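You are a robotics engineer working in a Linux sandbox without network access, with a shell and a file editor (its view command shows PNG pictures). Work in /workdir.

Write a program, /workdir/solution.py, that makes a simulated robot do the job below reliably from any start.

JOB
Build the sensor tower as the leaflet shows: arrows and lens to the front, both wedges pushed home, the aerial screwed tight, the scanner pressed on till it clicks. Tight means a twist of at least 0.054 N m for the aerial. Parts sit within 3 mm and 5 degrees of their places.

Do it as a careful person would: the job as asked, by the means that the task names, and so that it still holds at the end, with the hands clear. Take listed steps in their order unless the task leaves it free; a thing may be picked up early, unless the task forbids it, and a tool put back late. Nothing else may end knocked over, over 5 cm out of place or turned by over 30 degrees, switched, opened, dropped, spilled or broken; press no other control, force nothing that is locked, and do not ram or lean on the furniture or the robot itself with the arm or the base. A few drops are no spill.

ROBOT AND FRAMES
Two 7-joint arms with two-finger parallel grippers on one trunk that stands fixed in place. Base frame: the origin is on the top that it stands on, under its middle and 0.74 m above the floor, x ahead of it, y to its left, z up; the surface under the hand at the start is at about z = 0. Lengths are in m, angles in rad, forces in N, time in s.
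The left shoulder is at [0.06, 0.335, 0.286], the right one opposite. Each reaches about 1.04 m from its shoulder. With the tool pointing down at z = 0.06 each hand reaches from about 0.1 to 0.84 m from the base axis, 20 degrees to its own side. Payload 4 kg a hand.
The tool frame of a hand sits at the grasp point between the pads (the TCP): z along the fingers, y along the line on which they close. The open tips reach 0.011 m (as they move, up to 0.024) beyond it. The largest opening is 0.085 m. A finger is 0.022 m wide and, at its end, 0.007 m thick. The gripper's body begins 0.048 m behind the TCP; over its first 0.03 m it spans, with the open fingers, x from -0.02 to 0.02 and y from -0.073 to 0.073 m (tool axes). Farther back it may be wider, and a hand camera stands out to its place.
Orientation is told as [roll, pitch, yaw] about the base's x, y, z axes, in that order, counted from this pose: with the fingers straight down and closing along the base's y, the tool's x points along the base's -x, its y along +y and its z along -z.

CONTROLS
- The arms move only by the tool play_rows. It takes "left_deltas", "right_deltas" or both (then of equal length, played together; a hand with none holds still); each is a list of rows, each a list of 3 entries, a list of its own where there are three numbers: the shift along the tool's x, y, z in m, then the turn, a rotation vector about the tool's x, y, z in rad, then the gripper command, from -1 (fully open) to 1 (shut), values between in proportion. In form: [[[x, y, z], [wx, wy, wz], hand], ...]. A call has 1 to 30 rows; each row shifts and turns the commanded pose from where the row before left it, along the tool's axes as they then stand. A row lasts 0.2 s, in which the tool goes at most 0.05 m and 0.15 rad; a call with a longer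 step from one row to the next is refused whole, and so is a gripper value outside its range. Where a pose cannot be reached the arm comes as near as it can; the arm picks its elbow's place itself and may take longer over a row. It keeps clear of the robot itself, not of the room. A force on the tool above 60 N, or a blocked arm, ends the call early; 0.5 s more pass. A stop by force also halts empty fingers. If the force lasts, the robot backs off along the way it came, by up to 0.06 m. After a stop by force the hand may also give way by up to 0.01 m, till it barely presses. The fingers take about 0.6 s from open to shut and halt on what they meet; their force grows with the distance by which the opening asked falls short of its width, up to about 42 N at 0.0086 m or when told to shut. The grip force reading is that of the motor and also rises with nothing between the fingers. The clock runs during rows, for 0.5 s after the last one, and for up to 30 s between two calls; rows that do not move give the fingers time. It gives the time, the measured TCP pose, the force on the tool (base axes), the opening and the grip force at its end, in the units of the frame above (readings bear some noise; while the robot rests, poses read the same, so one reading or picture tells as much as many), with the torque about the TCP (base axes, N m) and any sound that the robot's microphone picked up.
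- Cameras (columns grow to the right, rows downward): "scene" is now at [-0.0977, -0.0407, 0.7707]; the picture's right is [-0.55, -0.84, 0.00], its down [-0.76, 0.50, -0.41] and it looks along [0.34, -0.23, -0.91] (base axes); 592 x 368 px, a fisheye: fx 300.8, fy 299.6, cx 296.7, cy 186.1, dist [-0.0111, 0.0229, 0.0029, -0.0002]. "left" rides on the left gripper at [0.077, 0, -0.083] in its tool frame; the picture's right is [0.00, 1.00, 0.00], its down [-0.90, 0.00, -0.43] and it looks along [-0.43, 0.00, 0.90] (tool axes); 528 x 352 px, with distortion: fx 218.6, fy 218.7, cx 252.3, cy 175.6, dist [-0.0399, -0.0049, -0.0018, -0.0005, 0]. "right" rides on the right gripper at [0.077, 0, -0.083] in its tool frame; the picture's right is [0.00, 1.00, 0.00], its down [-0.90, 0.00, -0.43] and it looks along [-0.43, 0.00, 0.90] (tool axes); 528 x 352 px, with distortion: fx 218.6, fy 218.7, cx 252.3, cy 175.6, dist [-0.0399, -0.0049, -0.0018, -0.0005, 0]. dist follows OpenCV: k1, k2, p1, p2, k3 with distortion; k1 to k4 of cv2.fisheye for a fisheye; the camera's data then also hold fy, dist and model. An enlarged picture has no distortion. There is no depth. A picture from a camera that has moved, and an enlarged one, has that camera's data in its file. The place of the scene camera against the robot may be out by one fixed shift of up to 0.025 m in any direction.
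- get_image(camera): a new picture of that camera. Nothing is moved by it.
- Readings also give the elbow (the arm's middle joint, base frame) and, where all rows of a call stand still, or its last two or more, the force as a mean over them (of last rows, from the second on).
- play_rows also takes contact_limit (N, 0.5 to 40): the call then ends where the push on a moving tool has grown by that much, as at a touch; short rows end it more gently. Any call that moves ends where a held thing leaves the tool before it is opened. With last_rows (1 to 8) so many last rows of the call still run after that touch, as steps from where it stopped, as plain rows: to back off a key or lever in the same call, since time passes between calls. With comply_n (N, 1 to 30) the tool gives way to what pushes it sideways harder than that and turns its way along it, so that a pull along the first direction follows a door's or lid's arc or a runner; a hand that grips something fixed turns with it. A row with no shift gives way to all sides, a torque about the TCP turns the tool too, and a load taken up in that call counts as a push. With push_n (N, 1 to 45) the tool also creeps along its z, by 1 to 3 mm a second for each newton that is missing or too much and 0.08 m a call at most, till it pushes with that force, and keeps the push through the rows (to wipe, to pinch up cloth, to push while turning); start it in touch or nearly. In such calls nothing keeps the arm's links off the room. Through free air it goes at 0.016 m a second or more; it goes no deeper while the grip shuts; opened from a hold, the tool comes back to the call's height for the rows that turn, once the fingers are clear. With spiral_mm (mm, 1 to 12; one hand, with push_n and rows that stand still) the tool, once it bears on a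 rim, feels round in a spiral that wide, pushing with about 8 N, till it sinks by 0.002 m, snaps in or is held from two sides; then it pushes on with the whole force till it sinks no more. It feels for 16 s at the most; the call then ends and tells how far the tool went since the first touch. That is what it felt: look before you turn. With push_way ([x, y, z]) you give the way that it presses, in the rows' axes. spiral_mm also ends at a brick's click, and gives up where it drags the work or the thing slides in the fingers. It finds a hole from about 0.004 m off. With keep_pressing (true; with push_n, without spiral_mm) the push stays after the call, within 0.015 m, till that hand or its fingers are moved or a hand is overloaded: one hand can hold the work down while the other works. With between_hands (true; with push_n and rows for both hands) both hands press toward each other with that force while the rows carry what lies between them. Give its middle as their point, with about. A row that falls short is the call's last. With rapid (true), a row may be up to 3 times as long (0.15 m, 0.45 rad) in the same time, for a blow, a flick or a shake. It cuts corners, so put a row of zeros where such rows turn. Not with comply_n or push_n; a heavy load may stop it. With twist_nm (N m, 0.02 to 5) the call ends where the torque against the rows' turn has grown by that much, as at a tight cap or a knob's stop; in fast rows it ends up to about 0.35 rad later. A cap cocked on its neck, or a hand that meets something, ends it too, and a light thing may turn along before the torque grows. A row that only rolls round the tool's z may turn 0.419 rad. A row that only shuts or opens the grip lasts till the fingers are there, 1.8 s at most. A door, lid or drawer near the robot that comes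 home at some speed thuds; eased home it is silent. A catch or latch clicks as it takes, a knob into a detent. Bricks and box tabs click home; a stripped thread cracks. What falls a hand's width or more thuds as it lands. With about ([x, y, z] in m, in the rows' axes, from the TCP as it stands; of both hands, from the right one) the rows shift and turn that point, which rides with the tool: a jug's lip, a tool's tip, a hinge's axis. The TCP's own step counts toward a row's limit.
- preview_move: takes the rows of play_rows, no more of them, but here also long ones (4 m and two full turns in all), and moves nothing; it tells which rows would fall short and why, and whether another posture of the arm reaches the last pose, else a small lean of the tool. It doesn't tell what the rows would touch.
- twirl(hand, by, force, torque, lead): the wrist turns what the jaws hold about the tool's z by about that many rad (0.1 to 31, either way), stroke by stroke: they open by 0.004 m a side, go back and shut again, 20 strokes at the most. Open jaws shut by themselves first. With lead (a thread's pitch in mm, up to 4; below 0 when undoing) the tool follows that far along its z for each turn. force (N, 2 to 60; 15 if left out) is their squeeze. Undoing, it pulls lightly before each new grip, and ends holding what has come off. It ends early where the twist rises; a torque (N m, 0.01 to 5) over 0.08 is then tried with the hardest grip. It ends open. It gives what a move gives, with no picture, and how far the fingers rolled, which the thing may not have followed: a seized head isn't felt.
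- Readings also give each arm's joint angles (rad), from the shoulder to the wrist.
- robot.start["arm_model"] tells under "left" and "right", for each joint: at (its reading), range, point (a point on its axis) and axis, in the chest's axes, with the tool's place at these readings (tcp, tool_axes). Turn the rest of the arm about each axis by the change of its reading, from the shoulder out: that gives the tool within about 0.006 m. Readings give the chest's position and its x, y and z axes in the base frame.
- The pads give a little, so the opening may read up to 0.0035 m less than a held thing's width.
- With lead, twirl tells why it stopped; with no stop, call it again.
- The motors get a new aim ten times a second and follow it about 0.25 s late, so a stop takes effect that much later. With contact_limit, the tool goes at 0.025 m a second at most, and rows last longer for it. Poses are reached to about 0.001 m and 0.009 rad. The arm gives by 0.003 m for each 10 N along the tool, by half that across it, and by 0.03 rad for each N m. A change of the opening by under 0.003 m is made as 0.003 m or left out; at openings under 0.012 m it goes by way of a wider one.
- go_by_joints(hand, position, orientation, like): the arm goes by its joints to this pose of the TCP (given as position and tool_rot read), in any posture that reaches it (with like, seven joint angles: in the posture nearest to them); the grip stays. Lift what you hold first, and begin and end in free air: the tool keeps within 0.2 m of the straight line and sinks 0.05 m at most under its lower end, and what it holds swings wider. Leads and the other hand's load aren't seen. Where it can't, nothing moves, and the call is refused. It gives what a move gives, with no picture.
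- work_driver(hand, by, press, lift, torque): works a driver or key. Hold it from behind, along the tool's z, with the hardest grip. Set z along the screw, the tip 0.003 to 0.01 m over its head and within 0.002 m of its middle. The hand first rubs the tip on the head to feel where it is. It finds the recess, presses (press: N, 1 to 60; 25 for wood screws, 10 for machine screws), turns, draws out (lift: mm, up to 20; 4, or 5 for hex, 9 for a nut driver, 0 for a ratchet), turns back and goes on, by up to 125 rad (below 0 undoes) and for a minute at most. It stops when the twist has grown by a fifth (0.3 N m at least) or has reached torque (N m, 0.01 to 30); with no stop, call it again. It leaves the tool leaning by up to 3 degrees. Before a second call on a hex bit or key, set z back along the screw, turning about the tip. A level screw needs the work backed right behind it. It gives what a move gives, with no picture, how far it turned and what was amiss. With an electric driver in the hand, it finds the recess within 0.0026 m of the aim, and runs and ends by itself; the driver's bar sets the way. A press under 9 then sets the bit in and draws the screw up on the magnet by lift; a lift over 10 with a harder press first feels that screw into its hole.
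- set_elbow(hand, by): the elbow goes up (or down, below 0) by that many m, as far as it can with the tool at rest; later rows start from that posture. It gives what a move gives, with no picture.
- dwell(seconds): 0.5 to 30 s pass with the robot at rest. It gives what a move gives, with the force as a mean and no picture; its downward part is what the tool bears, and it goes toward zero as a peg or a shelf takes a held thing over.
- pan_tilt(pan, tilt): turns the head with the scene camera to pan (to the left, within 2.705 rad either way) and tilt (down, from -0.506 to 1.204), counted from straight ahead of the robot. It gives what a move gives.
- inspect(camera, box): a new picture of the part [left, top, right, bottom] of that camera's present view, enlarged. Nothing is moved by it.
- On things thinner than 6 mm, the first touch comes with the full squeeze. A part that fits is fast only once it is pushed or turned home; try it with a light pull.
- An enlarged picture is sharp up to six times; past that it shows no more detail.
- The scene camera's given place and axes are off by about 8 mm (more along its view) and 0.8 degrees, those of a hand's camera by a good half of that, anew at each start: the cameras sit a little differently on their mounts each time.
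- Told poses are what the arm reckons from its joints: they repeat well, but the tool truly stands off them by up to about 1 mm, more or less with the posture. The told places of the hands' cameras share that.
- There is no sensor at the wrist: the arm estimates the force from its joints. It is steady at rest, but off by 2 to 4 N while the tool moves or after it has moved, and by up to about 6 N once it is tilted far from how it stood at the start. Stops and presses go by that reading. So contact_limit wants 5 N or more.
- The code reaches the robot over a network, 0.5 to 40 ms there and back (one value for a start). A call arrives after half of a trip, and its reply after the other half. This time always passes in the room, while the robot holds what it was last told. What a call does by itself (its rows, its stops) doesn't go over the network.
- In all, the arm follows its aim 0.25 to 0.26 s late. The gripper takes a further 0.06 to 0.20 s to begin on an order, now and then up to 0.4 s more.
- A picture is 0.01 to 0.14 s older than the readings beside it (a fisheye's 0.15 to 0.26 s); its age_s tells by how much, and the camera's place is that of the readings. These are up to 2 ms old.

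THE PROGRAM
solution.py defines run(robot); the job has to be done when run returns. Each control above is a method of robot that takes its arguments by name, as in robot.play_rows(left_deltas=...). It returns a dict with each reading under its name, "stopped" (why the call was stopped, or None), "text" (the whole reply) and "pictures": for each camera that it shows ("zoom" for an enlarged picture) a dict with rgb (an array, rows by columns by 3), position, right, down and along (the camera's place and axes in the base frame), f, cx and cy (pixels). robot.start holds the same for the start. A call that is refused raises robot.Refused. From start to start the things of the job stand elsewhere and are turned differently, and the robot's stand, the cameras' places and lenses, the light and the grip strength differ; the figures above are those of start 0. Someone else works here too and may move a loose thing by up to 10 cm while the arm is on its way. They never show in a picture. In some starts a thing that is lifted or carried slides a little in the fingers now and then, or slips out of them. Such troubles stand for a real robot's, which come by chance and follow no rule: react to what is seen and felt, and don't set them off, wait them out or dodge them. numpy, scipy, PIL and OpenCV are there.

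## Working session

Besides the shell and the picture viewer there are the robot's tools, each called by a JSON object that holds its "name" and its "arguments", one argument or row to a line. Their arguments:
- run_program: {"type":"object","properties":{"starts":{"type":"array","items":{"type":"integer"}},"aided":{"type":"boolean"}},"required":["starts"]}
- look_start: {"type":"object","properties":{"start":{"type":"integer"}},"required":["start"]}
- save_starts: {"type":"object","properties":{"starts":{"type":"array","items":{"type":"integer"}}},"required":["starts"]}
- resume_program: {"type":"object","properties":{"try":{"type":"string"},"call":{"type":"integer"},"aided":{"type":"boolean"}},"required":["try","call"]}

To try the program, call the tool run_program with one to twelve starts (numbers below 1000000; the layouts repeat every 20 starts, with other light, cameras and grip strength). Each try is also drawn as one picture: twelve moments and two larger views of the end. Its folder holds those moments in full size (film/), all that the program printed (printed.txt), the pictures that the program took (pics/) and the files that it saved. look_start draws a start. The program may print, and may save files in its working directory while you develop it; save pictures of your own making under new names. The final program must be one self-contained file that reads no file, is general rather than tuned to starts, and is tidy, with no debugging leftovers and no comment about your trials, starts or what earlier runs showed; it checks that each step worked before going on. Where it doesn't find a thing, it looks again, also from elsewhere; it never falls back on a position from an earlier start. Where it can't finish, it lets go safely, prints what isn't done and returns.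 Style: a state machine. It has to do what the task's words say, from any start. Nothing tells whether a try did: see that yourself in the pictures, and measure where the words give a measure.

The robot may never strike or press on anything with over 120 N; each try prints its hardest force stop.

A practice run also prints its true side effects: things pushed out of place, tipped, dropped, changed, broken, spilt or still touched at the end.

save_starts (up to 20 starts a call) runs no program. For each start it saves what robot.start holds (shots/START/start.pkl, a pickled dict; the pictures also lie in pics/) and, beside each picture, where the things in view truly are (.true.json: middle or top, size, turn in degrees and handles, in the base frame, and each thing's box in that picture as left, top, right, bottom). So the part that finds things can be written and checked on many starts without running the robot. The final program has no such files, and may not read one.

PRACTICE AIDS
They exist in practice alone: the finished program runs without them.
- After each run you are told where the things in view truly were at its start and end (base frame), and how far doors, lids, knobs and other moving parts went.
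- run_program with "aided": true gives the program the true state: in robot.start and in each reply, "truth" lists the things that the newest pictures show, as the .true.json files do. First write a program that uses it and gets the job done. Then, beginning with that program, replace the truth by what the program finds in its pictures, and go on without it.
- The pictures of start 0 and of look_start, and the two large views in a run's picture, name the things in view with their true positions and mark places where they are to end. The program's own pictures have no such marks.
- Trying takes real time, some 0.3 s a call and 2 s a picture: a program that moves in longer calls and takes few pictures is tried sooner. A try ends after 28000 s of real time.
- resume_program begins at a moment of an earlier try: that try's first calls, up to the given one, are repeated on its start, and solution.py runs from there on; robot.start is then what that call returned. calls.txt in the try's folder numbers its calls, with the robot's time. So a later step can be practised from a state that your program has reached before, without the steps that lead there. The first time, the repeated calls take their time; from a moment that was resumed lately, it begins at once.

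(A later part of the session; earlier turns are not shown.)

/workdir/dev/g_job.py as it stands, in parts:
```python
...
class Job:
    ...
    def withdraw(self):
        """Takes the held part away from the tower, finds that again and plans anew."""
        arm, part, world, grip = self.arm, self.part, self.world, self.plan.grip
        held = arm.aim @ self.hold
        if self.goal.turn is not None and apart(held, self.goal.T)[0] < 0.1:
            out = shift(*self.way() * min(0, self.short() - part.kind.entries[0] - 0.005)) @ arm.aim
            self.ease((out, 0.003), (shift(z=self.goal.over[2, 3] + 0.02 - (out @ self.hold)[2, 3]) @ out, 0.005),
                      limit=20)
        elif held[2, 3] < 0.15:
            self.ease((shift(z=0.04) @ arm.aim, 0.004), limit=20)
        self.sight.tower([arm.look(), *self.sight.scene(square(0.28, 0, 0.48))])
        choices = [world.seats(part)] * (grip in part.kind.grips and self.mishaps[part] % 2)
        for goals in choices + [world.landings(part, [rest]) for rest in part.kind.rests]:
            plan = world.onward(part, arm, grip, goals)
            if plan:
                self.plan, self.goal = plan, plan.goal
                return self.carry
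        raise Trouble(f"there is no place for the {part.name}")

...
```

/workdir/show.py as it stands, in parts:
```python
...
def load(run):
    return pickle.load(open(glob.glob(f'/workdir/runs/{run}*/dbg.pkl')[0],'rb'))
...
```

```bash
cd /workdir; cat dev/c_vision.py
```

```text
# ---------------------------------------------------------------- vision
# "Items" are lists of (shape, pose). "Hiders" are items that may stand in the way of the view.

# Ranges of log(red/green), log(green/blue) and log(brightness), counted from those of the table top.
COLOURS = {
    "blue": ((-9, 0.1), (-9, -0.36), (-9, 9)),
    "red": ((0.14, 9), (-0.45, 0.08), (-9, 9)),
    "yellow": ((-0.2, 0.36), (0.4, 9), (-9, 9)),
    "cream": ((-0.15, 0.3), (-0.05, 9), (-0.9, 9)),
    "brass": ((0.05, 0.7), (0.22, 9), (-9, 9)),
    "orange": ((0.2, 9), (0.0, 9), (-9, 9)),
    "wood": ((0.09, 0.5), (0.08, 0.55), (-9, 9)),
    "black": ((-0.25, 0.2), (-0.42, 0.2), (-9, -0.65)),
    "white": ((-0.15, 0.12), (-0.3, 0.1), (-0.5, 9)),
    "grey": ((-0.12, 0.06), (-0.25, -0.035), (-0.7, 9)),
}
Fit = collections.namedtuple("Fit", "T weight support")


def placed(items, T):
    return [(shape, T @ P) for shape, P in items]


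def hidden(points, eye, hiders):
    """Which points a hider keeps from the eye."""
    hit = np.zeros(len(points), bool)
    sight = points - eye
    for shape, T in hiders:
        to = apply(T, shape.middle) - eye
        along = np.clip(sight @ to / (sight * sight).sum(1), 0, 1)
        near = ~hit & (np.linalg.norm(sight * along[:, None] - to, axis=1) < shape.radius)
        if near.any():
            back = inv(T)
            hit[near] = shape.blocks(apply(back, points[near]), apply(back, eye))
    return hit


class View:
    """An undistorted picture and the pose of its camera."""

    def __init__(self, picture, mount=HERE):
        self.rgb = np.float32(picture["rgb"])
        axes = np.array([picture["right"], picture["down"], picture["along"]], float).T
        self.told = frame(picture["position"], Rotation.from_matrix(axes).as_matrix())
        self.f, self.centre = picture["f"], np.array([picture["cx"], picture["cy"]])
        self.size = np.array(self.rgb.shape[1::-1])
        self.maps = {}
        self.set_mount(mount)

    def set_mount(self, mount):
        self.T = self.told @ mount
        self.eye = self.T[:3, 3]

    def local(self, points):
        return (points - self.eye) @ self.T[:3, :3]

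    def project(self, points):
        local = self.local(points)
        return self.centre + self.f * local[..., :2] / np.maximum(local[..., 2:], 1e-3)

    def shows(self, points):
        uv = self.project(points)
        return np.all((uv > 3) & (uv < self.size - 4), axis=-1)

    def cast(self, uv, height):
        """The points at this height that these pixels show."""
        rays = np.c_[(uv - self.centre) / self.f, np.ones(len(uv))] @ self.T[:3, :3].T
        return self.eye + rays * (height - self.eye[2]) / np.minimum(rays[:, 2:], -1e-3)

    def scale(self, point):
        """The size of a pixel at this point."""
        return np.linalg.norm(point - self.eye) / self.f

    def tones(self):
        """Two hues and the brightness, counted from those of the table top nearby."""
        log = np.log(cv2.GaussianBlur(self.rgb, (0, 0), 1.0) + 4)
        tones = np.dstack([log[..., 0] - log[..., 1], log[..., 1] - log[..., 2], log.mean(2)])
        usual = np.float32([0.08, 0.15, 4.9])
        pale = tones[np.all(np.abs(tones - usual) < (0.2, 0.2, 0.7), axis=2)]
        pale = np.vstack([pale, np.tile(usual, (500, 1))])
        tones -= np.median(pale[pale[:, 2] >= np.median(pale[:, 2])], axis=0)
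        small = tones[::8, ::8]
        bare = np.float32(np.all(np.abs(small) < (0.08, 0.07, 0.9), axis=2))
        total = cv2.GaussianBlur(np.dstack([small * bare[..., None], bare]), (0, 0), 7)
        return tones - cv2.resize(total[..., :3] / (total[..., 3:] + 0.02), tuple(self.size))

    def colour(self, name):
        """A map from -1 to 1 of where this colour is."""
        if name not in self.maps:
            low, high = np.float32(COLOURS[name]).T
            soft = np.float32([0.04, 0.02 if name == "grey" else 0.05, 0.15])
            self.maps[name] = np.clip((np.minimum(self.tones - low, high - self.tones) / soft).min(2), -1, 1)
        return self.maps[name]

    def covered(self, items):
        """A mask of the pixels that these things take up."""
        mask = np.zeros(self.rgb.shape[:2], np.uint8)
        for shape, T in items:
            for prism in shape.prisms:
                ends = [np.c_[prism.rings[0], np.full(len(prism.rings[0]), z)] for z in (prism.low, prism.high)]
                points = apply(T, np.vstack(ends) @ prism.axes.T)
                if self.local(points)[:, 2].min() > 0.005:
                    cv2.fillConvexPoly(mask, cv2.convexHull(np.int32(self.project(points))), 1)
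        return cv2.dilate(mask, np.ones((5, 5), np.uint8)) > 0

    def edges(self, items, hiders=(), spacing=6):
        """Points on the edges that show, the ways out of the things there, and which are on a silhouette."""
        found = []
        for k, (shape, T) in enumerate(items):
            eye = apply(inv(T), self.eye)
            point, run, out, rim = shape.outline(spacing * self.scale(apply(T, shape.middle)), eye)
            point, run, out = apply(T, point), run @ T[:3, :3].T, out @ T[:3, :3].T
            sight = unit(self.eye - point)
            good = self.shows(point) & (np.abs((run * sight).sum(1)) < 0.96)
            good[good] = ~hidden((point + MM * sight)[good], self.eye, [*items[:k], *items[k + 1:], *hiders])
            found.append((point[good], run[good], out[good], rim[good]))
        return [np.concatenate(column) for column in zip(*found)]

    def steps(self, uv, normal, reach):
        """The places and weights of the four clearest steps of colour across each of these pixels."""
        across = np.arange(-reach - 3, reach + 4, 1.0)
        profile = 0
        for aside in (-3, -1.5, 0, 1.5, 3):
            at = np.float32((uv + aside * normal[:, ::-1] * (1, -1))[:, None] + across[:, None] * normal[:, None])
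            profile += cv2.remap(self.rgb, at[..., 0], at[..., 1], cv2.INTER_LINEAR, None, cv2.BORDER_REPLICATE) / 5
        slope = ndimage.gaussian_filter1d(profile, 1.0, axis=1, order=1)
        level = ndimage.gaussian_filter1d(profile, 2.0, axis=1)
        hue = np.cross(slope, unit(level + 10))
        size = np.sqrt((slope ** 2).sum(2) + 3 * (hue ** 2).sum(2))
        a, b, c = size[:, 2:-4], size[:, 3:-3], size[:, 4:-2]
        contrast = b / (level[:, 3:-3].mean(2) + 30)
        weight = np.where((b > a) & (b >= c), contrast ** 2 / (contrast ** 2 + 0.04 ** 2), 0)
        at = across[3:-3] + np.clip(0.5 * (a - c) / (a - 2 * b + c - 1e-9), -0.5, 0.5)
        best = np.argsort(-weight, axis=1)[:, :4]
        return np.take_along_axis(at, best, 1), np.take_along_axis(weight, best, 1)

    def fit(self, items, start, slack, reach, hiders=()):
        """Moves the items' common frame from `start` till their edges lie on those of the picture.
        `slack` is how far it may be off in each of its six ways; `reach` how far off an edge is looked for."""
        T, slack = start, np.array(slack)
        weight, support = np.zeros((6, 6)), 0.0
        pixels = max(4.0, reach / self.scale(apply(start @ items[0][1], items[0][0].middle)))
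        for span in np.geomspace(pixels, 3, 2 + int(math.log2(pixels / 3))).round():
            point, run, _, rim = self.edges(placed(items, T), hiders)
            if len(point) < 8:
                return Fit(start, np.zeros((6, 6)), 0.0)
            uv, local = self.project(point), self.local(point)
            normal = unit(self.project(point + 1e-4 * run) - uv)[:, ::-1] * (1, -1)
            at, strength = self.steps(uv, normal, span)
            pull = np.c_[normal, -(normal * local[:, :2]).sum(1) / local[:, 2]] * self.f / local[:, 2:]
            pull = pull @ self.T[:3, :3].T @ T[:3, :3]
            J = np.c_[pull, np.cross(apply(inv(T), point), pull)]
            prior, step = np.diag(slack ** -2.0), np.zeros(6)
            for spread in np.geomspace(span / 2, max(0.7, span / 6), 10):
                share = strength * np.exp(-0.5 * ((at - (J @ step)[:, None]) / spread) ** 2)
                total = share.sum(1)
                trust = 0.3 * total / (total + 0.3) * strength.max(1) / spread ** 2
                weight = J.T @ (J * trust[:, None])
                wish = J.T @ (trust * (share * at).sum(1) / (total + 1e-9))
                step = np.linalg.solve(weight + prior, wish - prior @ offset(start, T))
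            T = moved(T, step)
            support = np.average(np.minimum(total / 0.4, 1), weights=(0.3 + rim) * np.linalg.norm(J * slack, axis=1))
        return Fit(T, weight, support)

    def probes(self, items, hiders=()):
        """Groups of (colour, points, weight): the faces that show, and a band round the first item."""
        points, colours = [], []
        for k, (shape, T) in enumerate(items):
            point, normal, colour = shape.skin
            eye = apply(inv(T), self.eye)
            good = (normal * unit(eye - point)).sum(1) > 0.25
            good &= (colour != "grey") | (normal @ T[2, :3] > 0.7)
            point, colour = (point + 0.02 * MM * normal)[good], colour[good]
            good = ~shape.blocks(point, eye)
            good &= ~hidden(apply(T, point), self.eye, [*items[:k], *items[k + 1:], *hiders])
            points.append(apply(T, point[good]))
            colours.append(colour[good])
        points, colours = np.vstack(points), np.concatenate(colours)
        shape, T = items[0]
        groups = [(name, points[colours == name], 1.0 if name == shape.colour else 0.25)
                  for name in np.unique(colours) if np.sum(colours == name) >= 3]
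        eye = apply(inv(T), self.eye)
        point, _, out, rim = shape.outline(shape.radius / 6, eye)
        band = (point + out * (2 * MM + shape.radius / 25))[rim]
        beyond = band + unit(band - eye) * 2 * shape.radius
        band = apply(T, band[~shape.blocks(beyond, eye)])
        return groups + [(shape.colour, band[~hidden(band, self.eye, [*items[1:], *hiders])], -0.7)]

    def rate(self, groups, shifts, mask=None):
        """How well the colours suit the probes, from -1 to 1, at each of these shifts."""
        total = np.zeros(len(shifts))
        for name, points, weight in groups:
            points = points[::1 + len(points) // 120]
            if len(points):
                uv = np.float32(self.project(points + shifts[:, None]))
                found = self.colour(name) if mask is None else np.where(mask, np.float32(0), self.colour(name))
                total += weight * cv2.remap(found, uv[..., 0], uv[..., 1], cv2.INTER_LINEAR).mean(1)
        return total / sum(abs(weight) for _, _, weight in groups)

    def likeness(self, items, hiders=(), band=True):
        """How well the picture's colours suit the items where they stand, from -1 to 1."""
        groups = [(name, points[self.shows(points)], weight) for name, points, weight in self.probes(items, hiders)]
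        groups = [group for group in groups if len(group[1]) >= 3 and (band or group[2] > 0)]
        return self.rate(groups, np.zeros((1, 3)))[0] if any(group[2] > 0 for group in groups) else 0.0

    def guesses(self, items, rests, yaws, allowed, mask, count):
        """The likeliest poses of the items, going by colour alone. `rests` are the ways they may lie."""
        shape = items[0][0]
        marked = np.uint8((self.colour(shape.colour) > 0) & ~mask)
        marked = cv2.morphologyEx(marked, cv2.MORPH_OPEN, np.ones((3, 3), np.uint8))
        uv = np.argwhere(marked)[:, ::-1]
        pitch = min(max(2.5 * MM, shape.radius / 12), 8 * MM)
        rated = []
        for rest in rests:
            middle = apply(rest, shape.middle)
            spots = self.cast(uv, middle[2])[:, :2]
            spots = np.unique(np.round(spots[allowed(spots)] / pitch), axis=0)
            for group in patches(spots, int(shape.radius / 2 / pitch), (0.25 * shape.radius / pitch) ** 2):
                shifts = np.c_[(group - group.mean(0)) * pitch, np.zeros(len(group))]
                for yaw in yaws:
                    T = flat(*group.mean(0) * pitch, 0, yaw) @ shift(*-middle[:2]) @ rest
                    score = self.rate(self.probes(placed(items, T)), shifts, mask)
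                    rated.append((score.max(), shift(*shifts[score.argmax()]) @ T))
        best = []
        for score, T in sorted(rated, key=lambda pair: -pair[0]):
            if len(best) == count or score < 0.1:
                break
            if all(gap > shape.radius / 2 or angle > 25 * DEG for gap, angle in (apart(T, B) for B in best)):
                best.append(T)
        return best


def patches(cells, margin, least):
    """Splits grid cells into connected patches, each grown by a margin; small ones are left out."""
    if not len(cells):
        return []
    corner = cells.min(0) - margin - 1
    cells = np.int32(cells - corner)
    grid = np.zeros(cells.max(0) + margin + 2, bool)
    grid[tuple(cells.T)] = True
    labels, count = ndimage.label(ndimage.binary_dilation(grid, iterations=margin))
    sizes = ndimage.sum_labels(grid, labels, range(1, count + 1))
    found = [np.argwhere(labels == k + 1) + corner for k in np.argsort(-sizes)[:8] if sizes[k] >= least]
    return [patch[::1 + len(patch) // 4000] for patch in found]
```

```bash
cd /workdir; cat dev/d_arm.py; cat dev/dbg.py; cat build.py; cat show.py
```

```text
# ---------------------------------------------------------------- the robot

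COLUMN = Shape(Prism("grey", disc(53), 0, 45), block(-70, 72, -23, 23, 45, 112),
               Prism("grey", [(12, 110), (-40, 110), (-200, 720), (-150, 720)], -23, 23, "y"))
STANDS = Shape(*(prism for y in (-330, 330)  # with the margin that the robot keeps from itself
                 for prism in (Prism("grey", disc(60, 60, y), 0, 230), block(0, 120, y - 75, y + 75, 230, 345))))


def hand_at(T, gap):
    return [(fingers(round(gap / MM)), T), (PALM, T)]


class Chain:
    """The kinematics of one arm, for many postures at once."""

    UPPER, FORE, WRIST = 0.4208, 0.3143, 0.3095
    MARGINS = np.array([0.1, 0.1, 0.1, 0.04, 0.1, 0.08, 0.2])

    def __init__(self, model, chest):
        self.zero, self.limits = np.array(model["at"]), np.array(model["range"]).T
        self.points, self.axes = apply(chest, model["point"]), unit(np.array(model["axis"]) @ chest[:3, :3].T)
        self.tool = chest @ frame(model["tcp"], Rotation.from_matrix(np.array(model["tool_axes"]).T).as_matrix())

    def forward(self, q):
        """The tool's poses, and a point on each joint's axis with that axis."""
        R, t = np.tile(np.eye(3), (len(q), 1, 1)), np.zeros((len(q), 3))
        points, axes = [], []
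        for point, axis, angle in zip(self.points, self.axes, (q - self.zero).T):
            points.append(R @ point + t)
            axes.append(R @ axis)
            R = R @ Rotation.from_rotvec(angle[:, None] * axis).as_matrix()
            t = points[-1] - R @ point
        T = np.tile(HERE, (len(q), 1, 1))
        T[:, :3, :3], T[:, :3, 3] = R, t
        return T @ self.tool, np.stack(points, 1), np.stack(axes, 1)

    def inverse(self, goals, swivel=0.0):
        """Elbow-up postures for these poses with the upper arm rolled by `swivel`, and which are reached."""
        goals = np.array(goals)
        wrist = goals[:, :3, 3] - self.WRIST * goals[:, :3, 2] - self.points[1]
        span = np.clip(np.linalg.norm(wrist, axis=1), 0.15, 0.73)
        q = np.zeros((len(goals), 7))
        q[:, 0] = np.arctan2(wrist[:, 1], wrist[:, 0]) * self.axes[0, 2]
        q[:, 1] = (np.arctan2(np.hypot(wrist[:, 0], wrist[:, 1]), wrist[:, 2])
                   - np.arccos((self.UPPER ** 2 + span ** 2 - self.FORE ** 2) / (2 * self.UPPER * span)))
        q[:, 2] = swivel
        q[:, 3] = np.arccos((span ** 2 - self.UPPER ** 2 - self.FORE ** 2) / (2 * self.UPPER * self.FORE))
        q[:, 5] = math.pi - q[:, 1] - q[:, 3]
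        T, _, axes = self.forward(q)
        q[:, 6] = np.arctan2((np.cross(T[:, :3, 0], goals[:, :3, 0]) * axes[:, 6]).sum(1),
                             (T[:, :3, 0] * goals[:, :3, 0]).sum(1))
        free = [0, 1, 3, 4, 5, 6]
        for _ in range(14):
            T, points, axes = self.forward(q)
            twist = Rotation.from_matrix(goals[:, :3, :3] @ T[:, :3, :3].transpose(0, 2, 1)).as_rotvec()
            error = np.c_[goals[:, :3, 3] - T[:, :3, 3], 0.3 * twist]
            if np.abs(error).max() < 1e-4:
                break
            J = np.concatenate([np.cross(axes, T[:, None, :3, 3] - points), 0.3 * axes], axis=2)[:, free]
            step = np.linalg.solve(J @ J.transpose(0, 2, 1) + 1e-5 * np.eye(6), J @ error[..., None])[..., 0]
            q[:, free] += step * np.minimum(1, 0.5 / (np.abs(step).max(1, keepdims=True) + 1e-9))
        q = wrap(q)
        inside = np.all((q > self.limits[0] + self.MARGINS) & (q < self.limits[1] - self.MARGINS), axis=1)
        return q, inside & (np.abs(error).max(1) < 1e-3)

    def links(self, q):
        """Balls round the upper arm and the forearm."""
        points = self.forward(q)[1]
        centres = np.vstack([np.linspace(points[:, a], points[:, b], 8)[2 if a == 1 else 1:].reshape(-1, 3)
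                             for a, b in ((1, 3), (3, 5))])
        return np.c_[centres, np.full(len(centres), 0.06)]


class Arm:
    """One arm with its gripper and camera. `aim` is the pose that it was last told to take."""

    SWIVELS = (0.0, 0.5, -0.5)
    PARKED = np.array([0.0, -0.45, 0.0, 1.65, 0.0, 0.65, 0.0])

    def __init__(self, link, name):
        self.link, self.name = link, name
        start = link.robot.start
        self.chain = Chain(start["arm_model"][name], frame(start["chest position"], np.array(start["chest axes"]).T))
        self.aim, self.lens, self.mount = self.T, inv(self.T) @ View(start["pictures"][name]).told, HERE
        self.grip = 1.0 if self.reading("grip_force") > 5 else 1 - 2 * min(self.gap / FULL_GAP, 1)

    def reading(self, key):
        return np.array(self.link.reply[f"{self.name}_{key}"])

    @property
    def T(self):
        axes = Rotation.from_euler("xyz", self.reading("tool_rot")).as_matrix()
        return frame(self.reading("position"), axes) @ DOWN

    @property
    def q(self):
        return self.reading("joint angles")

    @property
    def gap(self):
        return float(self.reading("finger_gap"))

    @property
    def force(self):
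        return self.reading("ft_force")

    def play(self, poses, **options):
        """Plays a row to each of these poses; true if they all ran."""
        for first in range(0, len(poses), 30):
            path = [self.aim, *poses[first:first + 30]]
            rows = [[*offset(A, B).reshape(2, 3).tolist(), self.grip] for A, B in zip(path, path[1:])]
            reply = self.link.call("play_rows", **{self.name + "_deltas": rows}, **options)
            self.aim = self.T if "push_n" in options else path[-1]
            if reply["stopped"]:
                passed = [T for A, B in zip(path, path[1:]) for T in line(A, B, 0.3 * MM)]
                self.aim = min(passed, key=lambda T: np.linalg.norm((T - self.T)[:3, 3]))
                if apart(self.aim, self.T)[0] > 0.002:
                    self.aim = self.T
                return False
            note("      error", O6(self.aim, self.T))  #DBG
        return True

    def glide(self, *legs, **options):
        """Goes in straight lines; each leg is a pose and the step to take towards it in a row."""
        poses = [self.aim]
        for goal, step in legs:
            poses += line(poses[-1], goal, step)[1:]
        return self.play(poses[1:], **options)

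    def stand(self, rows, **options):
        return self.play([self.aim] * rows, **options)

    def set_gap(self, gap):
        self.grip = float(1 - 2 * min(gap / FULL_GAP, 1))
        self.stand(1)

    def swing(self, q):
        """Goes by the joints to this posture; true if it got there."""
        goal = self.chain.forward(q[None])[0][0]
        angles = Rotation.from_matrix((goal @ DOWN)[:3, :3]).as_euler("xyz")
        reply = self.link.call("go_by_joints", hand=self.name, position=goal[:3, 3].tolist(),
                               orientation=angles.tolist(), like=q.tolist())
        self.aim = self.T if reply["stopped"] else goal
        return not reply["stopped"]

    def look(self, points=None):
        """A picture from the hand, enlarged on these points, and the tool's pose in it."""
        view = self.link.enlarge(self.name, self.T @ self.lens @ self.mount, self.mount, points)
        view.tool = view.told @ inv(self.lens)
        return view


class Link:
    """The calls to the robot, with its last readings."""

    def __init__(self, robot):
        self.robot, self.reply = robot, robot.start
        self.lenses = {name: (p["f"], np.array([p["cx"], p["cy"]]), np.array(p["rgb"].shape[1::-1]))
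                       for name, p in robot.start["pictures"].items()}

    def call(self, control, **arguments):
        self.reply = getattr(self.robot, control)(**arguments)
        trace_call(self, control, arguments)  #DBG
        return self.reply

    def enlarge(self, camera, T, mount, points):
        """An undistorted picture round these points from the camera at T; with none, of all that it sees."""
        f, centre, size = self.lenses[camera]
        middle, half = size / 2, size / 2
        if points is not None:
            local = apply(inv(T), points)
            uv = local[:, :2] / np.maximum(local[:, 2:], 0.02)
            if camera == "scene":
                radius = np.linalg.norm(uv, axis=1, keepdims=True) + 1e-9
                uv *= np.arctan(radius) / radius
            uv = np.clip(centre + f * uv, 0, size)
            middle = (uv.max(0) + uv.min(0)) / 2
            shape = np.ones(2) if camera == "scene" else size / size[1]
            half = np.minimum(shape * max(28, (np.ptp(uv, axis=0) / shape).max() / 2 + 6), size / 2)
            middle = np.clip(middle, half, size - half)
        box = np.r_[middle - half, middle + half].round().astype(int).tolist()
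        reply = self.robot.inspect(camera=camera, box=box)
        view = View(reply["pictures"]["zoom"], mount)
        trace_view(self, camera, view, reply)  #DBG
        return view
def draw(view, items, hiders=(), scale=2, gain=1.5):
    im = np.uint8(np.clip(255 * (view.rgb[..., ::-1] / 255) ** (1 / gain), 0, 255))
    im = cv2.resize(im, None, fx=scale, fy=scale, interpolation=cv2.INTER_CUBIC)
    if items:
        point,_,_,rim = view.edges(items, hiders, 5)
        for (u, v), r in zip(view.project(point), rim):
            cv2.circle(im, (int(((u + .5) * scale - .5) * 16), int(((v + .5) * scale - .5) * 16)), 14, (0, 255, 0) if r else (0, 0, 255), -1, cv2.LINE_AA, 4)
    return im
def tile(ims,cols,fx=1,out='m.png'):
    h=max(i.shape[0] for i in ims); w=max(i.shape[1] for i in ims)
    ims=[cv2.copyMakeBorder(i,0,h-i.shape[0],0,w-i.shape[1],0) for i in ims]; ims+=[ims[0]*0]*(-len(ims)%cols)
    cv2.imwrite(out,cv2.resize(np.vstack([np.hstack(ims[i:i+cols]) for i in range(0,len(ims),cols)]),None,fx=fx,fy=fx,interpolation=cv2.INTER_AREA))
def P6(T): return np.round(np.r_[T[:3,3]*1e3,Rotation.from_matrix(T[:3,:3]).as_euler('xyz',degrees=True)],1)
def O6(A,B):
    o=offset(A,B); return np.round(np.r_[o[:3]*1e3,o[3:]/DEG],2)
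np.set_printoptions(suppress=True,precision=2,linewidth=170)
import pickle, os, time
_LOG = []; _HELD = []; _VIEWS = []; _FITS = []; _STATES = []; _CALLS = [0]
_NAMES = {id(v): k for k, v in list(globals().items()) if isinstance(v, Shape)}
_NAMES.update({id(v): 'MARKS[%s]' % _NAMES[id(k)] for k, v in MARKS.items()})
_fingers = fingers
def fingers(gap_mm):
    s = _fingers(gap_mm); _NAMES[id(s)] = 'fingers(%d)' % gap_mm; return s
def name_of(shape): return _NAMES.get(id(shape), '?')
def note(*a):
    line = ' '.join(str(x) for x in a).replace('np.float64', '').replace('np.float32', '')
    if _LOG is not None and os.environ.get('OFFLINE'): print(line)
    else: open('notes.txt', 'a').write(line + '\n')
def trace_call(link, control, args):
    _CALLS[0] += 1; r = link.reply
    h = args.get('hand') or ('left' if 'left_deltas' in args else 'right')
    rows = args.get(h + '_deltas')
    extra = {k: v for k, v in args.items() if k not in ('hand', 'position', 'orientation', 'like') and 'deltas' not in k}
    known = ('t:', 'left_', 'right_', 'chest', 'head pan', 'truth', 'left joints', 'right joints')
    other = [l[:110] for l in r['text'].split('\n') if not l.startswith(known)]
    keys = [(k, r[k]) for k in r if not k.startswith(('left_', 'right_', 'chest', 'head pan', 'truth', 'text', 'pictures', 'stopped', 'left joints', 'right joints')) and k != 't']
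    note(f"      #{_CALLS[0]} t={r['t']} {control} {h} {len(rows) if rows else ''} {extra or ''} p={np.round(np.array(r[h+'_position'])*1e3,1)} F={r[h+'_ft_force']} gap={r[h+'_finger_gap']} gf={r[h+'_grip_force']}", other or '', keys or '', list(r.get('pictures', {})) or '')
def trace_view(link, camera, view, reply):
    _CALLS[0] += 1; view.number = _CALLS[0]
    _VIEWS.append(dict(n=view.number, camera=camera, told=view.told, T=view.T, f=view.f, centre=view.centre, rgb=np.uint8(view.rgb), truth=reply.get("truth"), read={k: v for k, v in link.reply.items() if k not in ('pictures', 'text', 'arm_model')}))
    note(f"      #{_CALLS[0]} view {camera} f={view.f:.0f}")
_fit = View.fit
def _traced(self, items, start, slack, reach, hiders=()):
    fit = _fit(self, items, start, slack, reach, hiders)
    nm = lambda its: [(name_of(s), T) for s, T in its]
    _FITS.append(dict(n=getattr(self, 'number', 0), items=nm(items), start=start, slack=slack, reach=reach, hiders=nm(hiders), T=fit.T, support=fit.support))
    return fit
View.fit = _traced
def _snapshot(job):
    w = job.world
    return dict(calls=_CALLS[0], world={k: getattr(w, k) for k in ('table', 'leaflet', 'holder', 'base')},
                parts=[{k: v for k, v in vars(p).items() if k not in ('kind', 'shape', 'seat', 'mates', 'doubts')} for p in w.parts],
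                arms=[dict(aim=a.aim, mount=a.mount, grip=a.grip, lens=a.lens) for a in job.arms], arm=job.arm and job.arm.name,
                sight=dict(head=job.sight.head, mount=job.sight.mount))
def trace_state(job, state):
    note(f"== {state.__name__} {job.part and job.part.name} call {_CALLS[0]} t={job.link.reply['t']}")
    if state.__name__ == 'choose': _STATES.append(_snapshot(job))
def resumed(job):
    if not RESUME: return None
    s = [s for s in pickle.load(open(f'/workdir/runs/{RESUME[0]}/dbg.pkl', 'rb'))['states'] if s['calls'] == RESUME[1]][-1]
    vars(job.world).update(s['world']); vars(job.sight).update(s['sight']); _CALLS[0] = s['calls']
    for p, d in zip(job.world.parts, s['parts']): vars(p).update(d)
    for a, d in zip(job.arms, s['arms']): vars(a).update(d)
    job.arm = {a.name: a for a in job.arms}.get(s['arm'])
    return job.choose
def trace_held(view, arm, part, hold, touch, hiders):
    _HELD.append(dict(n=view.number, name=part.name, tool=view.tool, gap=arm.gap, hold=hold, touch=touch, hiders=[(name_of(s), T) for s, T in hiders]))
def trace_trouble(job):
    try:
        t = job.link.robot.start.get('truth') is not None and job.link.robot.get_image(camera='scene')['truth']
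        if t:
            _CALLS[0] += 1
            for x in (t['things'] if isinstance(t, dict) else t): note('      truth', x['name'], x['centre'], x['yaw'], x['tilt'], x['foot_top_z'])
    except Exception as e: note('truth failed', e)
RESUME = None
_run = run
def run(robot):
    first = dict(robot.start)
    if RESUME:
        first = pickle.load(open(f'/workdir/runs/{RESUME[0]}/dbg.pkl', 'rb'))['start']
        for k in ('arm_model', 'pictures'): robot.start[k] = first[k]
    t = time.process_time()
    try: _run(robot)
    finally:
        pickle.dump(dict(views=_VIEWS, fits=_FITS, states=_STATES, held=_HELD, start=first), open('dbg.pkl', 'wb'))
        print('calls', _CALLS[0], 'cpu %.0f' % (time.process_time() - t))
import sys,re
mods=['hdr','a_geom','b_parts','c_vision','d_arm','e_world','f_sight','g_job']
src=''.join(open(f'/workdir/dev/{m}.py').read() for m in mods)
if 'final' in sys.argv:
    src=''.join(l for l in src.splitlines(True) if not l.rstrip().endswith('#DBG'))
else:
    dbg=open('/workdir/dev/dbg.py').read()
    if len(sys.argv)>2: dbg=dbg.replace('RESUME = None',f'RESUME = ("{sys.argv[1]}", {sys.argv[2]})')
    src+='\n\n'+dbg
open('/workdir/solution.py','w').write(src)
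compile(src,'s','exec'); print(len(src.splitlines()),'lines')
# usage: show.py RUN view[:k,k] ...   draws the last (or given) fits on these views
import sys,os,pickle
os.environ['OFFLINE']='1'
def load_code():
    for f in ['hdr','a_geom','b_parts','c_vision','d_arm','e_world','f_sight','g_job','dbg']: exec(open(f'/workdir/dev/{f}.py').read(),globals())
load_code()
import glob
def load(run):
    return pickle.load(open(glob.glob(f'/workdir/runs/{run}*/dbg.pkl')[0],'rb'))
def view_of(D,n):
    v=[v for v in D['views'] if v['n']==n][0]; R=v['told']
    w=View(dict(rgb=v['rgb'],right=R[:3,0],down=R[:3,1],along=R[:3,2],position=R[:3,3],f=v['f'],cx=v['centre'][0],cy=v['centre'][1]),inv(R)@v['T']); w.read=v['read']; return w
def its(l): return [(eval(n),T) for n,T in l]
if __name__=='__main__':
    D=load(sys.argv[1]); ims=[]; args=sys.argv[2:]; fx=1; cols=2
    for a in args:
        if a[0]=='x': fx=float(a[1:]); continue
        if a[0]=='c': cols=int(a[1:]); continue
        n,_,ks=a.partition(':'); n=int(n); v=view_of(D,n); F=[f for f in D['fits'] if f['n']==n]
        if ks=='-': F=[]
        elif ks: F=[F[int(k)] for k in ks.split(',')]
        else:
            b={}
            for f in F:
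                k=tuple(x for x,_ in f['items'])
                if k not in b or f['support']>b[k]['support']: b[k]=f
            F=list(b.values())
        im=draw(v,[])
        for f in F:
            p,_,_,rim=v.edges(placed(its(f['items']),f['T']),its(f['hiders']),5)
            for (x,y),r in zip(v.project(p),rim): cv2.circle(im,(int(((x+.5)*2-.5)*16),int(((y+.5)*2-.5)*16)),16,(0,255,0) if r else (0,0,255),-1,cv2.LINE_AA,4)
        cv2.putText(im,str(n),(10,40),0,1.2,(0,255,255),2); ims.append(im)
    tile(ims,min(cols,len(ims)),fx*.75,'/workdir/m.png')
def strip(D,n,fits,half=70,scale=3):
    """narrow crops round the held part, raw and with the given fits"""
    v=view_of(D,n); out=[]
    for f in [None]+fits:
        im=draw(v,[],scale=scale,gain=2.0)
        if f:
            p,_,_,rim=v.edges(placed(its(f['items']),f['T']),its(f['hiders']),3)
            for (x,y),r in zip(v.project(p),rim): cv2.circle(im,(int(((x+.5)*scale-.5)*16),int(((y+.5)*scale-.5)*16)),16,(0,255,0) if r else (0,0,255),-1,cv2.LINE_AA,4)
        c=im.shape[1]//2; out.append(im[:,c-half:c+half].copy()); cv2.putText(out[-1],str(n),(5,30),0,.8,(0,255,255),2)
    return out
```

```bash
cd /workdir; sed -i 's/self.sight.tower(\[arm.look(), \*self.sight.scene(square(0.28, 0, 0.48))\])/self.sight.tower([arm.look(), self.sight.scene(square(0.28, 0, 0.48))])/' dev/g_job.py; grep -n "sight.tower(\[arm" dev/g_job.py; ls runs | tail -12; for s in 6 7 8 9 10 11 12 13; do echo "--- $s"; grep -n '!!' runs/022_start$s/notes.txt | head -8; done
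```

```text
427:        self.sight.tower([arm.look(), self.sight.scene(square(0.28, 0, 0.48))])
020_start1
020_start4
020_start5
021_start5
022_start10
022_start11
022_start12
022_start13
022_start6
022_start7
022_start8
022_start9
--- 6
604:!! the hand was stopped: stopped in row 9 (right hand): the force on the tool changed by as much as was asked; the commanded pose now lies on the row's line, as far along as the tool got
--- 7
721:!! the aerial doesn't get tight
759:!! there is no way to take the aerial
786:!! there is no way to take the aerial
813:!! there is no way to take the aerial
841:!! there is no way to take the aerial
869:!! there is no way to take the aerial
896:!! there is no way to take the aerial
924:!! there is no way to take the aerial
--- 8
586:!! the hand was stopped: stopped in row 16 (left hand): the force on the tool changed by as much as was asked; the commanded pose now lies on the row's line, as far along as the tool got
638:!! the left wedge isn't in its place
813:!! the right wedge doesn't go in
--- 9
827:!! the aerial isn't in its place
--- 10
446:!! the hand was stopped: stopped in row 6 (right hand): the held thing left the tool; the commanded pose is now the measured one
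777:!! the aerial doesn't go over its stud
--- 11
--- 12
--- 13
213:!! the hand was stopped: stopped in row 9 (left hand): the held thing left the tool; the commanded pose is now the measured one
269:!! there is no way to take the right wall
300:!! there is no way to take the right wall
331:!! there is no way to take the right wall
362:!! there is no way to take the right wall
393:!! there is no way to take the right wall
424:!! there is no way to take the right wall
455:!! there is no way to take the right wall
```

```bash
cd /workdir; grep -n -B28 -A16 -m1 '!!' runs/022_start6/notes.txt | cut -c1-260
```

```text
576-      #233 t=405.2 play_rows right 1  p=[ 416.9 -447.1  101.6] F=[-0.3, 2.7, -0.2] gap=0.0285 gf=0.1   
577-      error [-0.14  0.02 -0.33 -0.19  0.14 -0.14]
578-      #234 t=409.4 play_rows right 18 {'contact_limit': 7} p=[ 416.1 -446.7   30.9] F=[-0.4, 1.6, -0.5] gap=0.0285 gf=0.1   
579-      error [ 0.26 -0.78  0.37 -0.13  0.14 -0.14]
580-      #235 view right f=371
581-   loose 1.99 [-0.4   0.34  0.56  0.03  0.02  0.27] [ 418.  -430.2    0.2    0.    -0.   -92.5]
582-      #236 t=410.1 play_rows right 1  p=[ 417.4 -446.7   32.3] F=[-0.5, 1.0, -0.6] gap=0.0285 gf=0.0   
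583-      error [-0.06  0.12 -0.48 -0.16  0.12  0.12]
584-      #237 t=411.2 play_rows right 1  p=[ 417.4 -446.7   32.3] F=[-0.6, 1.1, -0.5] gap=0.0128 gf=28.2   
585-      error [-0.06  0.12 -0.48 -0.16  0.12  0.12]
586-== lift right wedge call 237 t=411.2
587-      #238 t=414.5 play_rows right 14 {'contact_limit': 15} p=[ 417.7 -446.6   86.7] F=[0.0, 2.8, -2.6] gap=0.0128 gf=27.6   
588-      error [ 0.05  0.42  0.12 -0.28  0.12  0.12]
589-== carry right wedge call 238 t=414.5
590-      #239 t=423.5 go_by_joints right   p=[224.5 -81.9 205. ] F=[-0.3, 2.7, -0.4] gap=0.0128 gf=27.8   
591-      #240 t=424.5 go_by_joints right   p=[224.7 -81.6 175. ] F=[-1.0, 1.7, 1.3] gap=0.0128 gf=27.9   
592-== lower right wedge call 240 t=424.5
593-      #241 view right f=611
594-      guess 0.81 [ 0.14  0.75 -0.21  0.    0.13  0.02]
595-      guess 0.88 [ 0.21  0.76 -0.09  0.01  3.4  -0.  ]
596-      guess 0.95 [ 1.02  0.75 -1.65  0.03 -0.33  0.02]
597-   held 0.88 [ 0.21  0.76 -0.09  0.01  3.4  -0.  ]
598-      #242 view right f=407
599-   tower 1.73 [-1.02 -0.35 -0.03  0.13 -0.01 -0.13]
600-   mates 0.68 [ 0.72  0.17 -0.08  0.   -0.02  0.12]
601-      #243 t=426.4 play_rows right 4  p=[225.8 -80.6 175.3] F=[-1.8, 2.6, -0.2] gap=0.0128 gf=28.2   
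602-      error [ 0.01  0.   -0.07 -0.12 -0.07 -0.16]
603-      #244 t=429.1 play_rows right 9 {'contact_limit': 7} p=[226.1 -80.9 133.6] F=[-0.3, 3.7, 1.5] gap=0.0128 gf=27.4 ['stopped in row 9 (right hand): the force on the tool changed by as much as was asked; the commanded pose now l']  
604:!! the hand was stopped: stopped in row 9 (right hand): the force on the tool changed by as much as was asked; the commanded pose now lies on the row's line, as far along as the tool got
605-      truth tower base [0.316, -0.084, 0.011] 178.0 0 [0.0, 0.022]
606-      truth tabbed side wall [0.271, -0.083, 0.063] -92.0 0 [0.005, 0.121]
607-      truth tabbed side wall [0.361, -0.086, 0.063] -92.0 0 [0.005, 0.121]
608-      truth notched front panel [0.317, -0.039, 0.052] 178.0 0 [0.017, 0.086]
609-      truth windowed rear panel [0.314, -0.129, 0.052] 178.0 0 [0.017, 0.086]
610-      truth roof plate [0.316, -0.084, 0.099] 178.0 0 [0.087, 0.111]
611-      truth wedge [0.363, -0.087, 0.112] -2.0 0 [0.099, 0.125]
612-      truth wedge [0.242, -0.081, 0.113] 178.0 3 [0.099, 0.127]
613-      truth laser scanner [0.153, 0.076, 0.024] -88.0 0 [0.0, 0.047]
614-      truth aerial [0.387, 0.16, 0.055] -79.0 0 [0.012, 0.097]
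615-      truth leaflet [0.572, -0.048, 0.133] -89.0 0 [0.0, 0.265]
616-      truth panel holder [0.323, 0.226, 0.017] -79.0 0 [0.0, 0.034]
617-== recover right wedge call 245 t=429.1
618-== withdraw right wedge call 245 t=429.1
619-      #246 t=432.4 play_rows right 14 {'contact_limit': 20} p=[225.7 -81.1 194.6] F=[0.0, 3.8, -1.7] gap=0.0128 gf=27.6   
620-      error [ 0.33  0.5   0.61 -0.07  0.05 -0.27]
```

```bash
cd /workdir; cat > t20.py <<'EOF'
exec(open('show.py').read().split("if __name__")[0])
D=load('022_start6')
v=[v for v in D['views'] if v['n']==241][0]
import pprint; pprint.pprint(v['truth'])
EOF
python t20.py | head -150
```

```text
[{'centre': [0.316, -0.084, 0.011],
  'foot_top_z': [0.0, 0.022],
  'name': 'tower base',
  'size': [0.19, 0.17, 0.022],
  'tilt': 0,
  'yaw': 178.0},
 {'centre': [0.317, -0.084, 0.028],
  'foot_top_z': [0.017, 0.039],
  'name': 'gyro module',
  'size': [0.044, 0.03, 0.022],
  'tilt': 0,
  'yaw': 178.0},
 {'centre': [0.271, -0.083, 0.063],
  'foot_top_z': [0.005, 0.121],
  'name': 'tabbed side wall',
  'size': [0.128, 0.013, 0.117],
  'tilt': 0,
  'yaw': -92.0},
 {'centre': [0.361, -0.086, 0.063],
  'foot_top_z': [0.005, 0.121],
  'name': 'tabbed side wall',
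  'size': [0.128, 0.013, 0.117],
  'tilt': 0,
  'yaw': -92.0},
 {'centre': [0.317, -0.039, 0.052],
  'foot_top_z': [0.017, 0.086],
  'name': 'notched front panel',
  'size': [0.128, 0.013, 0.07],
  'tilt': 0,
  'yaw': 178.0},
 {'centre': [0.314, -0.129, 0.052],
  'foot_top_z': [0.017, 0.086],
  'name': 'windowed rear panel',
  'size': [0.128, 0.013, 0.07],
  'tilt': 0,
  'yaw': 178.0},
 {'centre': [0.317, -0.033, 0.071],
  'foot_top_z': [0.057, 0.086],
  'name': 'camera',
  'size': [0.04, 0.036, 0.029],
  'tilt': 0,
  'yaw': 178.0},
 {'centre': [0.316, -0.084, 0.099],
  'foot_top_z': [0.087, 0.111],
  'name': 'roof plate',
  'size': [0.16, 0.124, 0.025],
  'tilt': 0,
  'yaw': 178.0},
 {'centre': [0.363, -0.087, 0.112],
  'foot_top_z': [0.099, 0.125],
  'name': 'wedge',
  'size': [0.036, 0.013, 0.026],
  'tilt': 0,
  'yaw': -2.0},
 {'centre': [0.241, -0.082, 0.156],
  'foot_top_z': [0.143, 0.169],
  'name': 'wedge',
  'size': [0.036, 0.013, 0.026],
  'tilt': 0,
  'yaw': 178.0},
 {'centre': [0.153, 0.076, 0.024],
  'foot_top_z': [0.0, 0.047],
  'name': 'laser scanner',
  'size': [0.054, 0.054, 0.047],
  'tilt': 0,
  'yaw': -88.0},
 {'centre': [0.387, 0.16, 0.055],
  'foot_top_z': [0.012, 0.097],
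  'name': 'aerial',
  'size': [0.014, 0.014, 0.085],
  'tilt': 0,
  'yaw': -79.0},
 {'centre': [0.572, -0.048, 0.133],
  'foot_top_z': [0.0, 0.265],
  'name': 'leaflet',
  'size': [0.42, 0.193, 0.265],
  'tilt': 0,
  'yaw': -89.0},
 {'centre': [0.323, 0.226, 0.017],
  'foot_top_z': [0.0, 0.034],
  'name': 'panel holder',
  'size': [0.18, 0.2, 0.034],
  'tilt': 0,
  'yaw': -79.0}]
```

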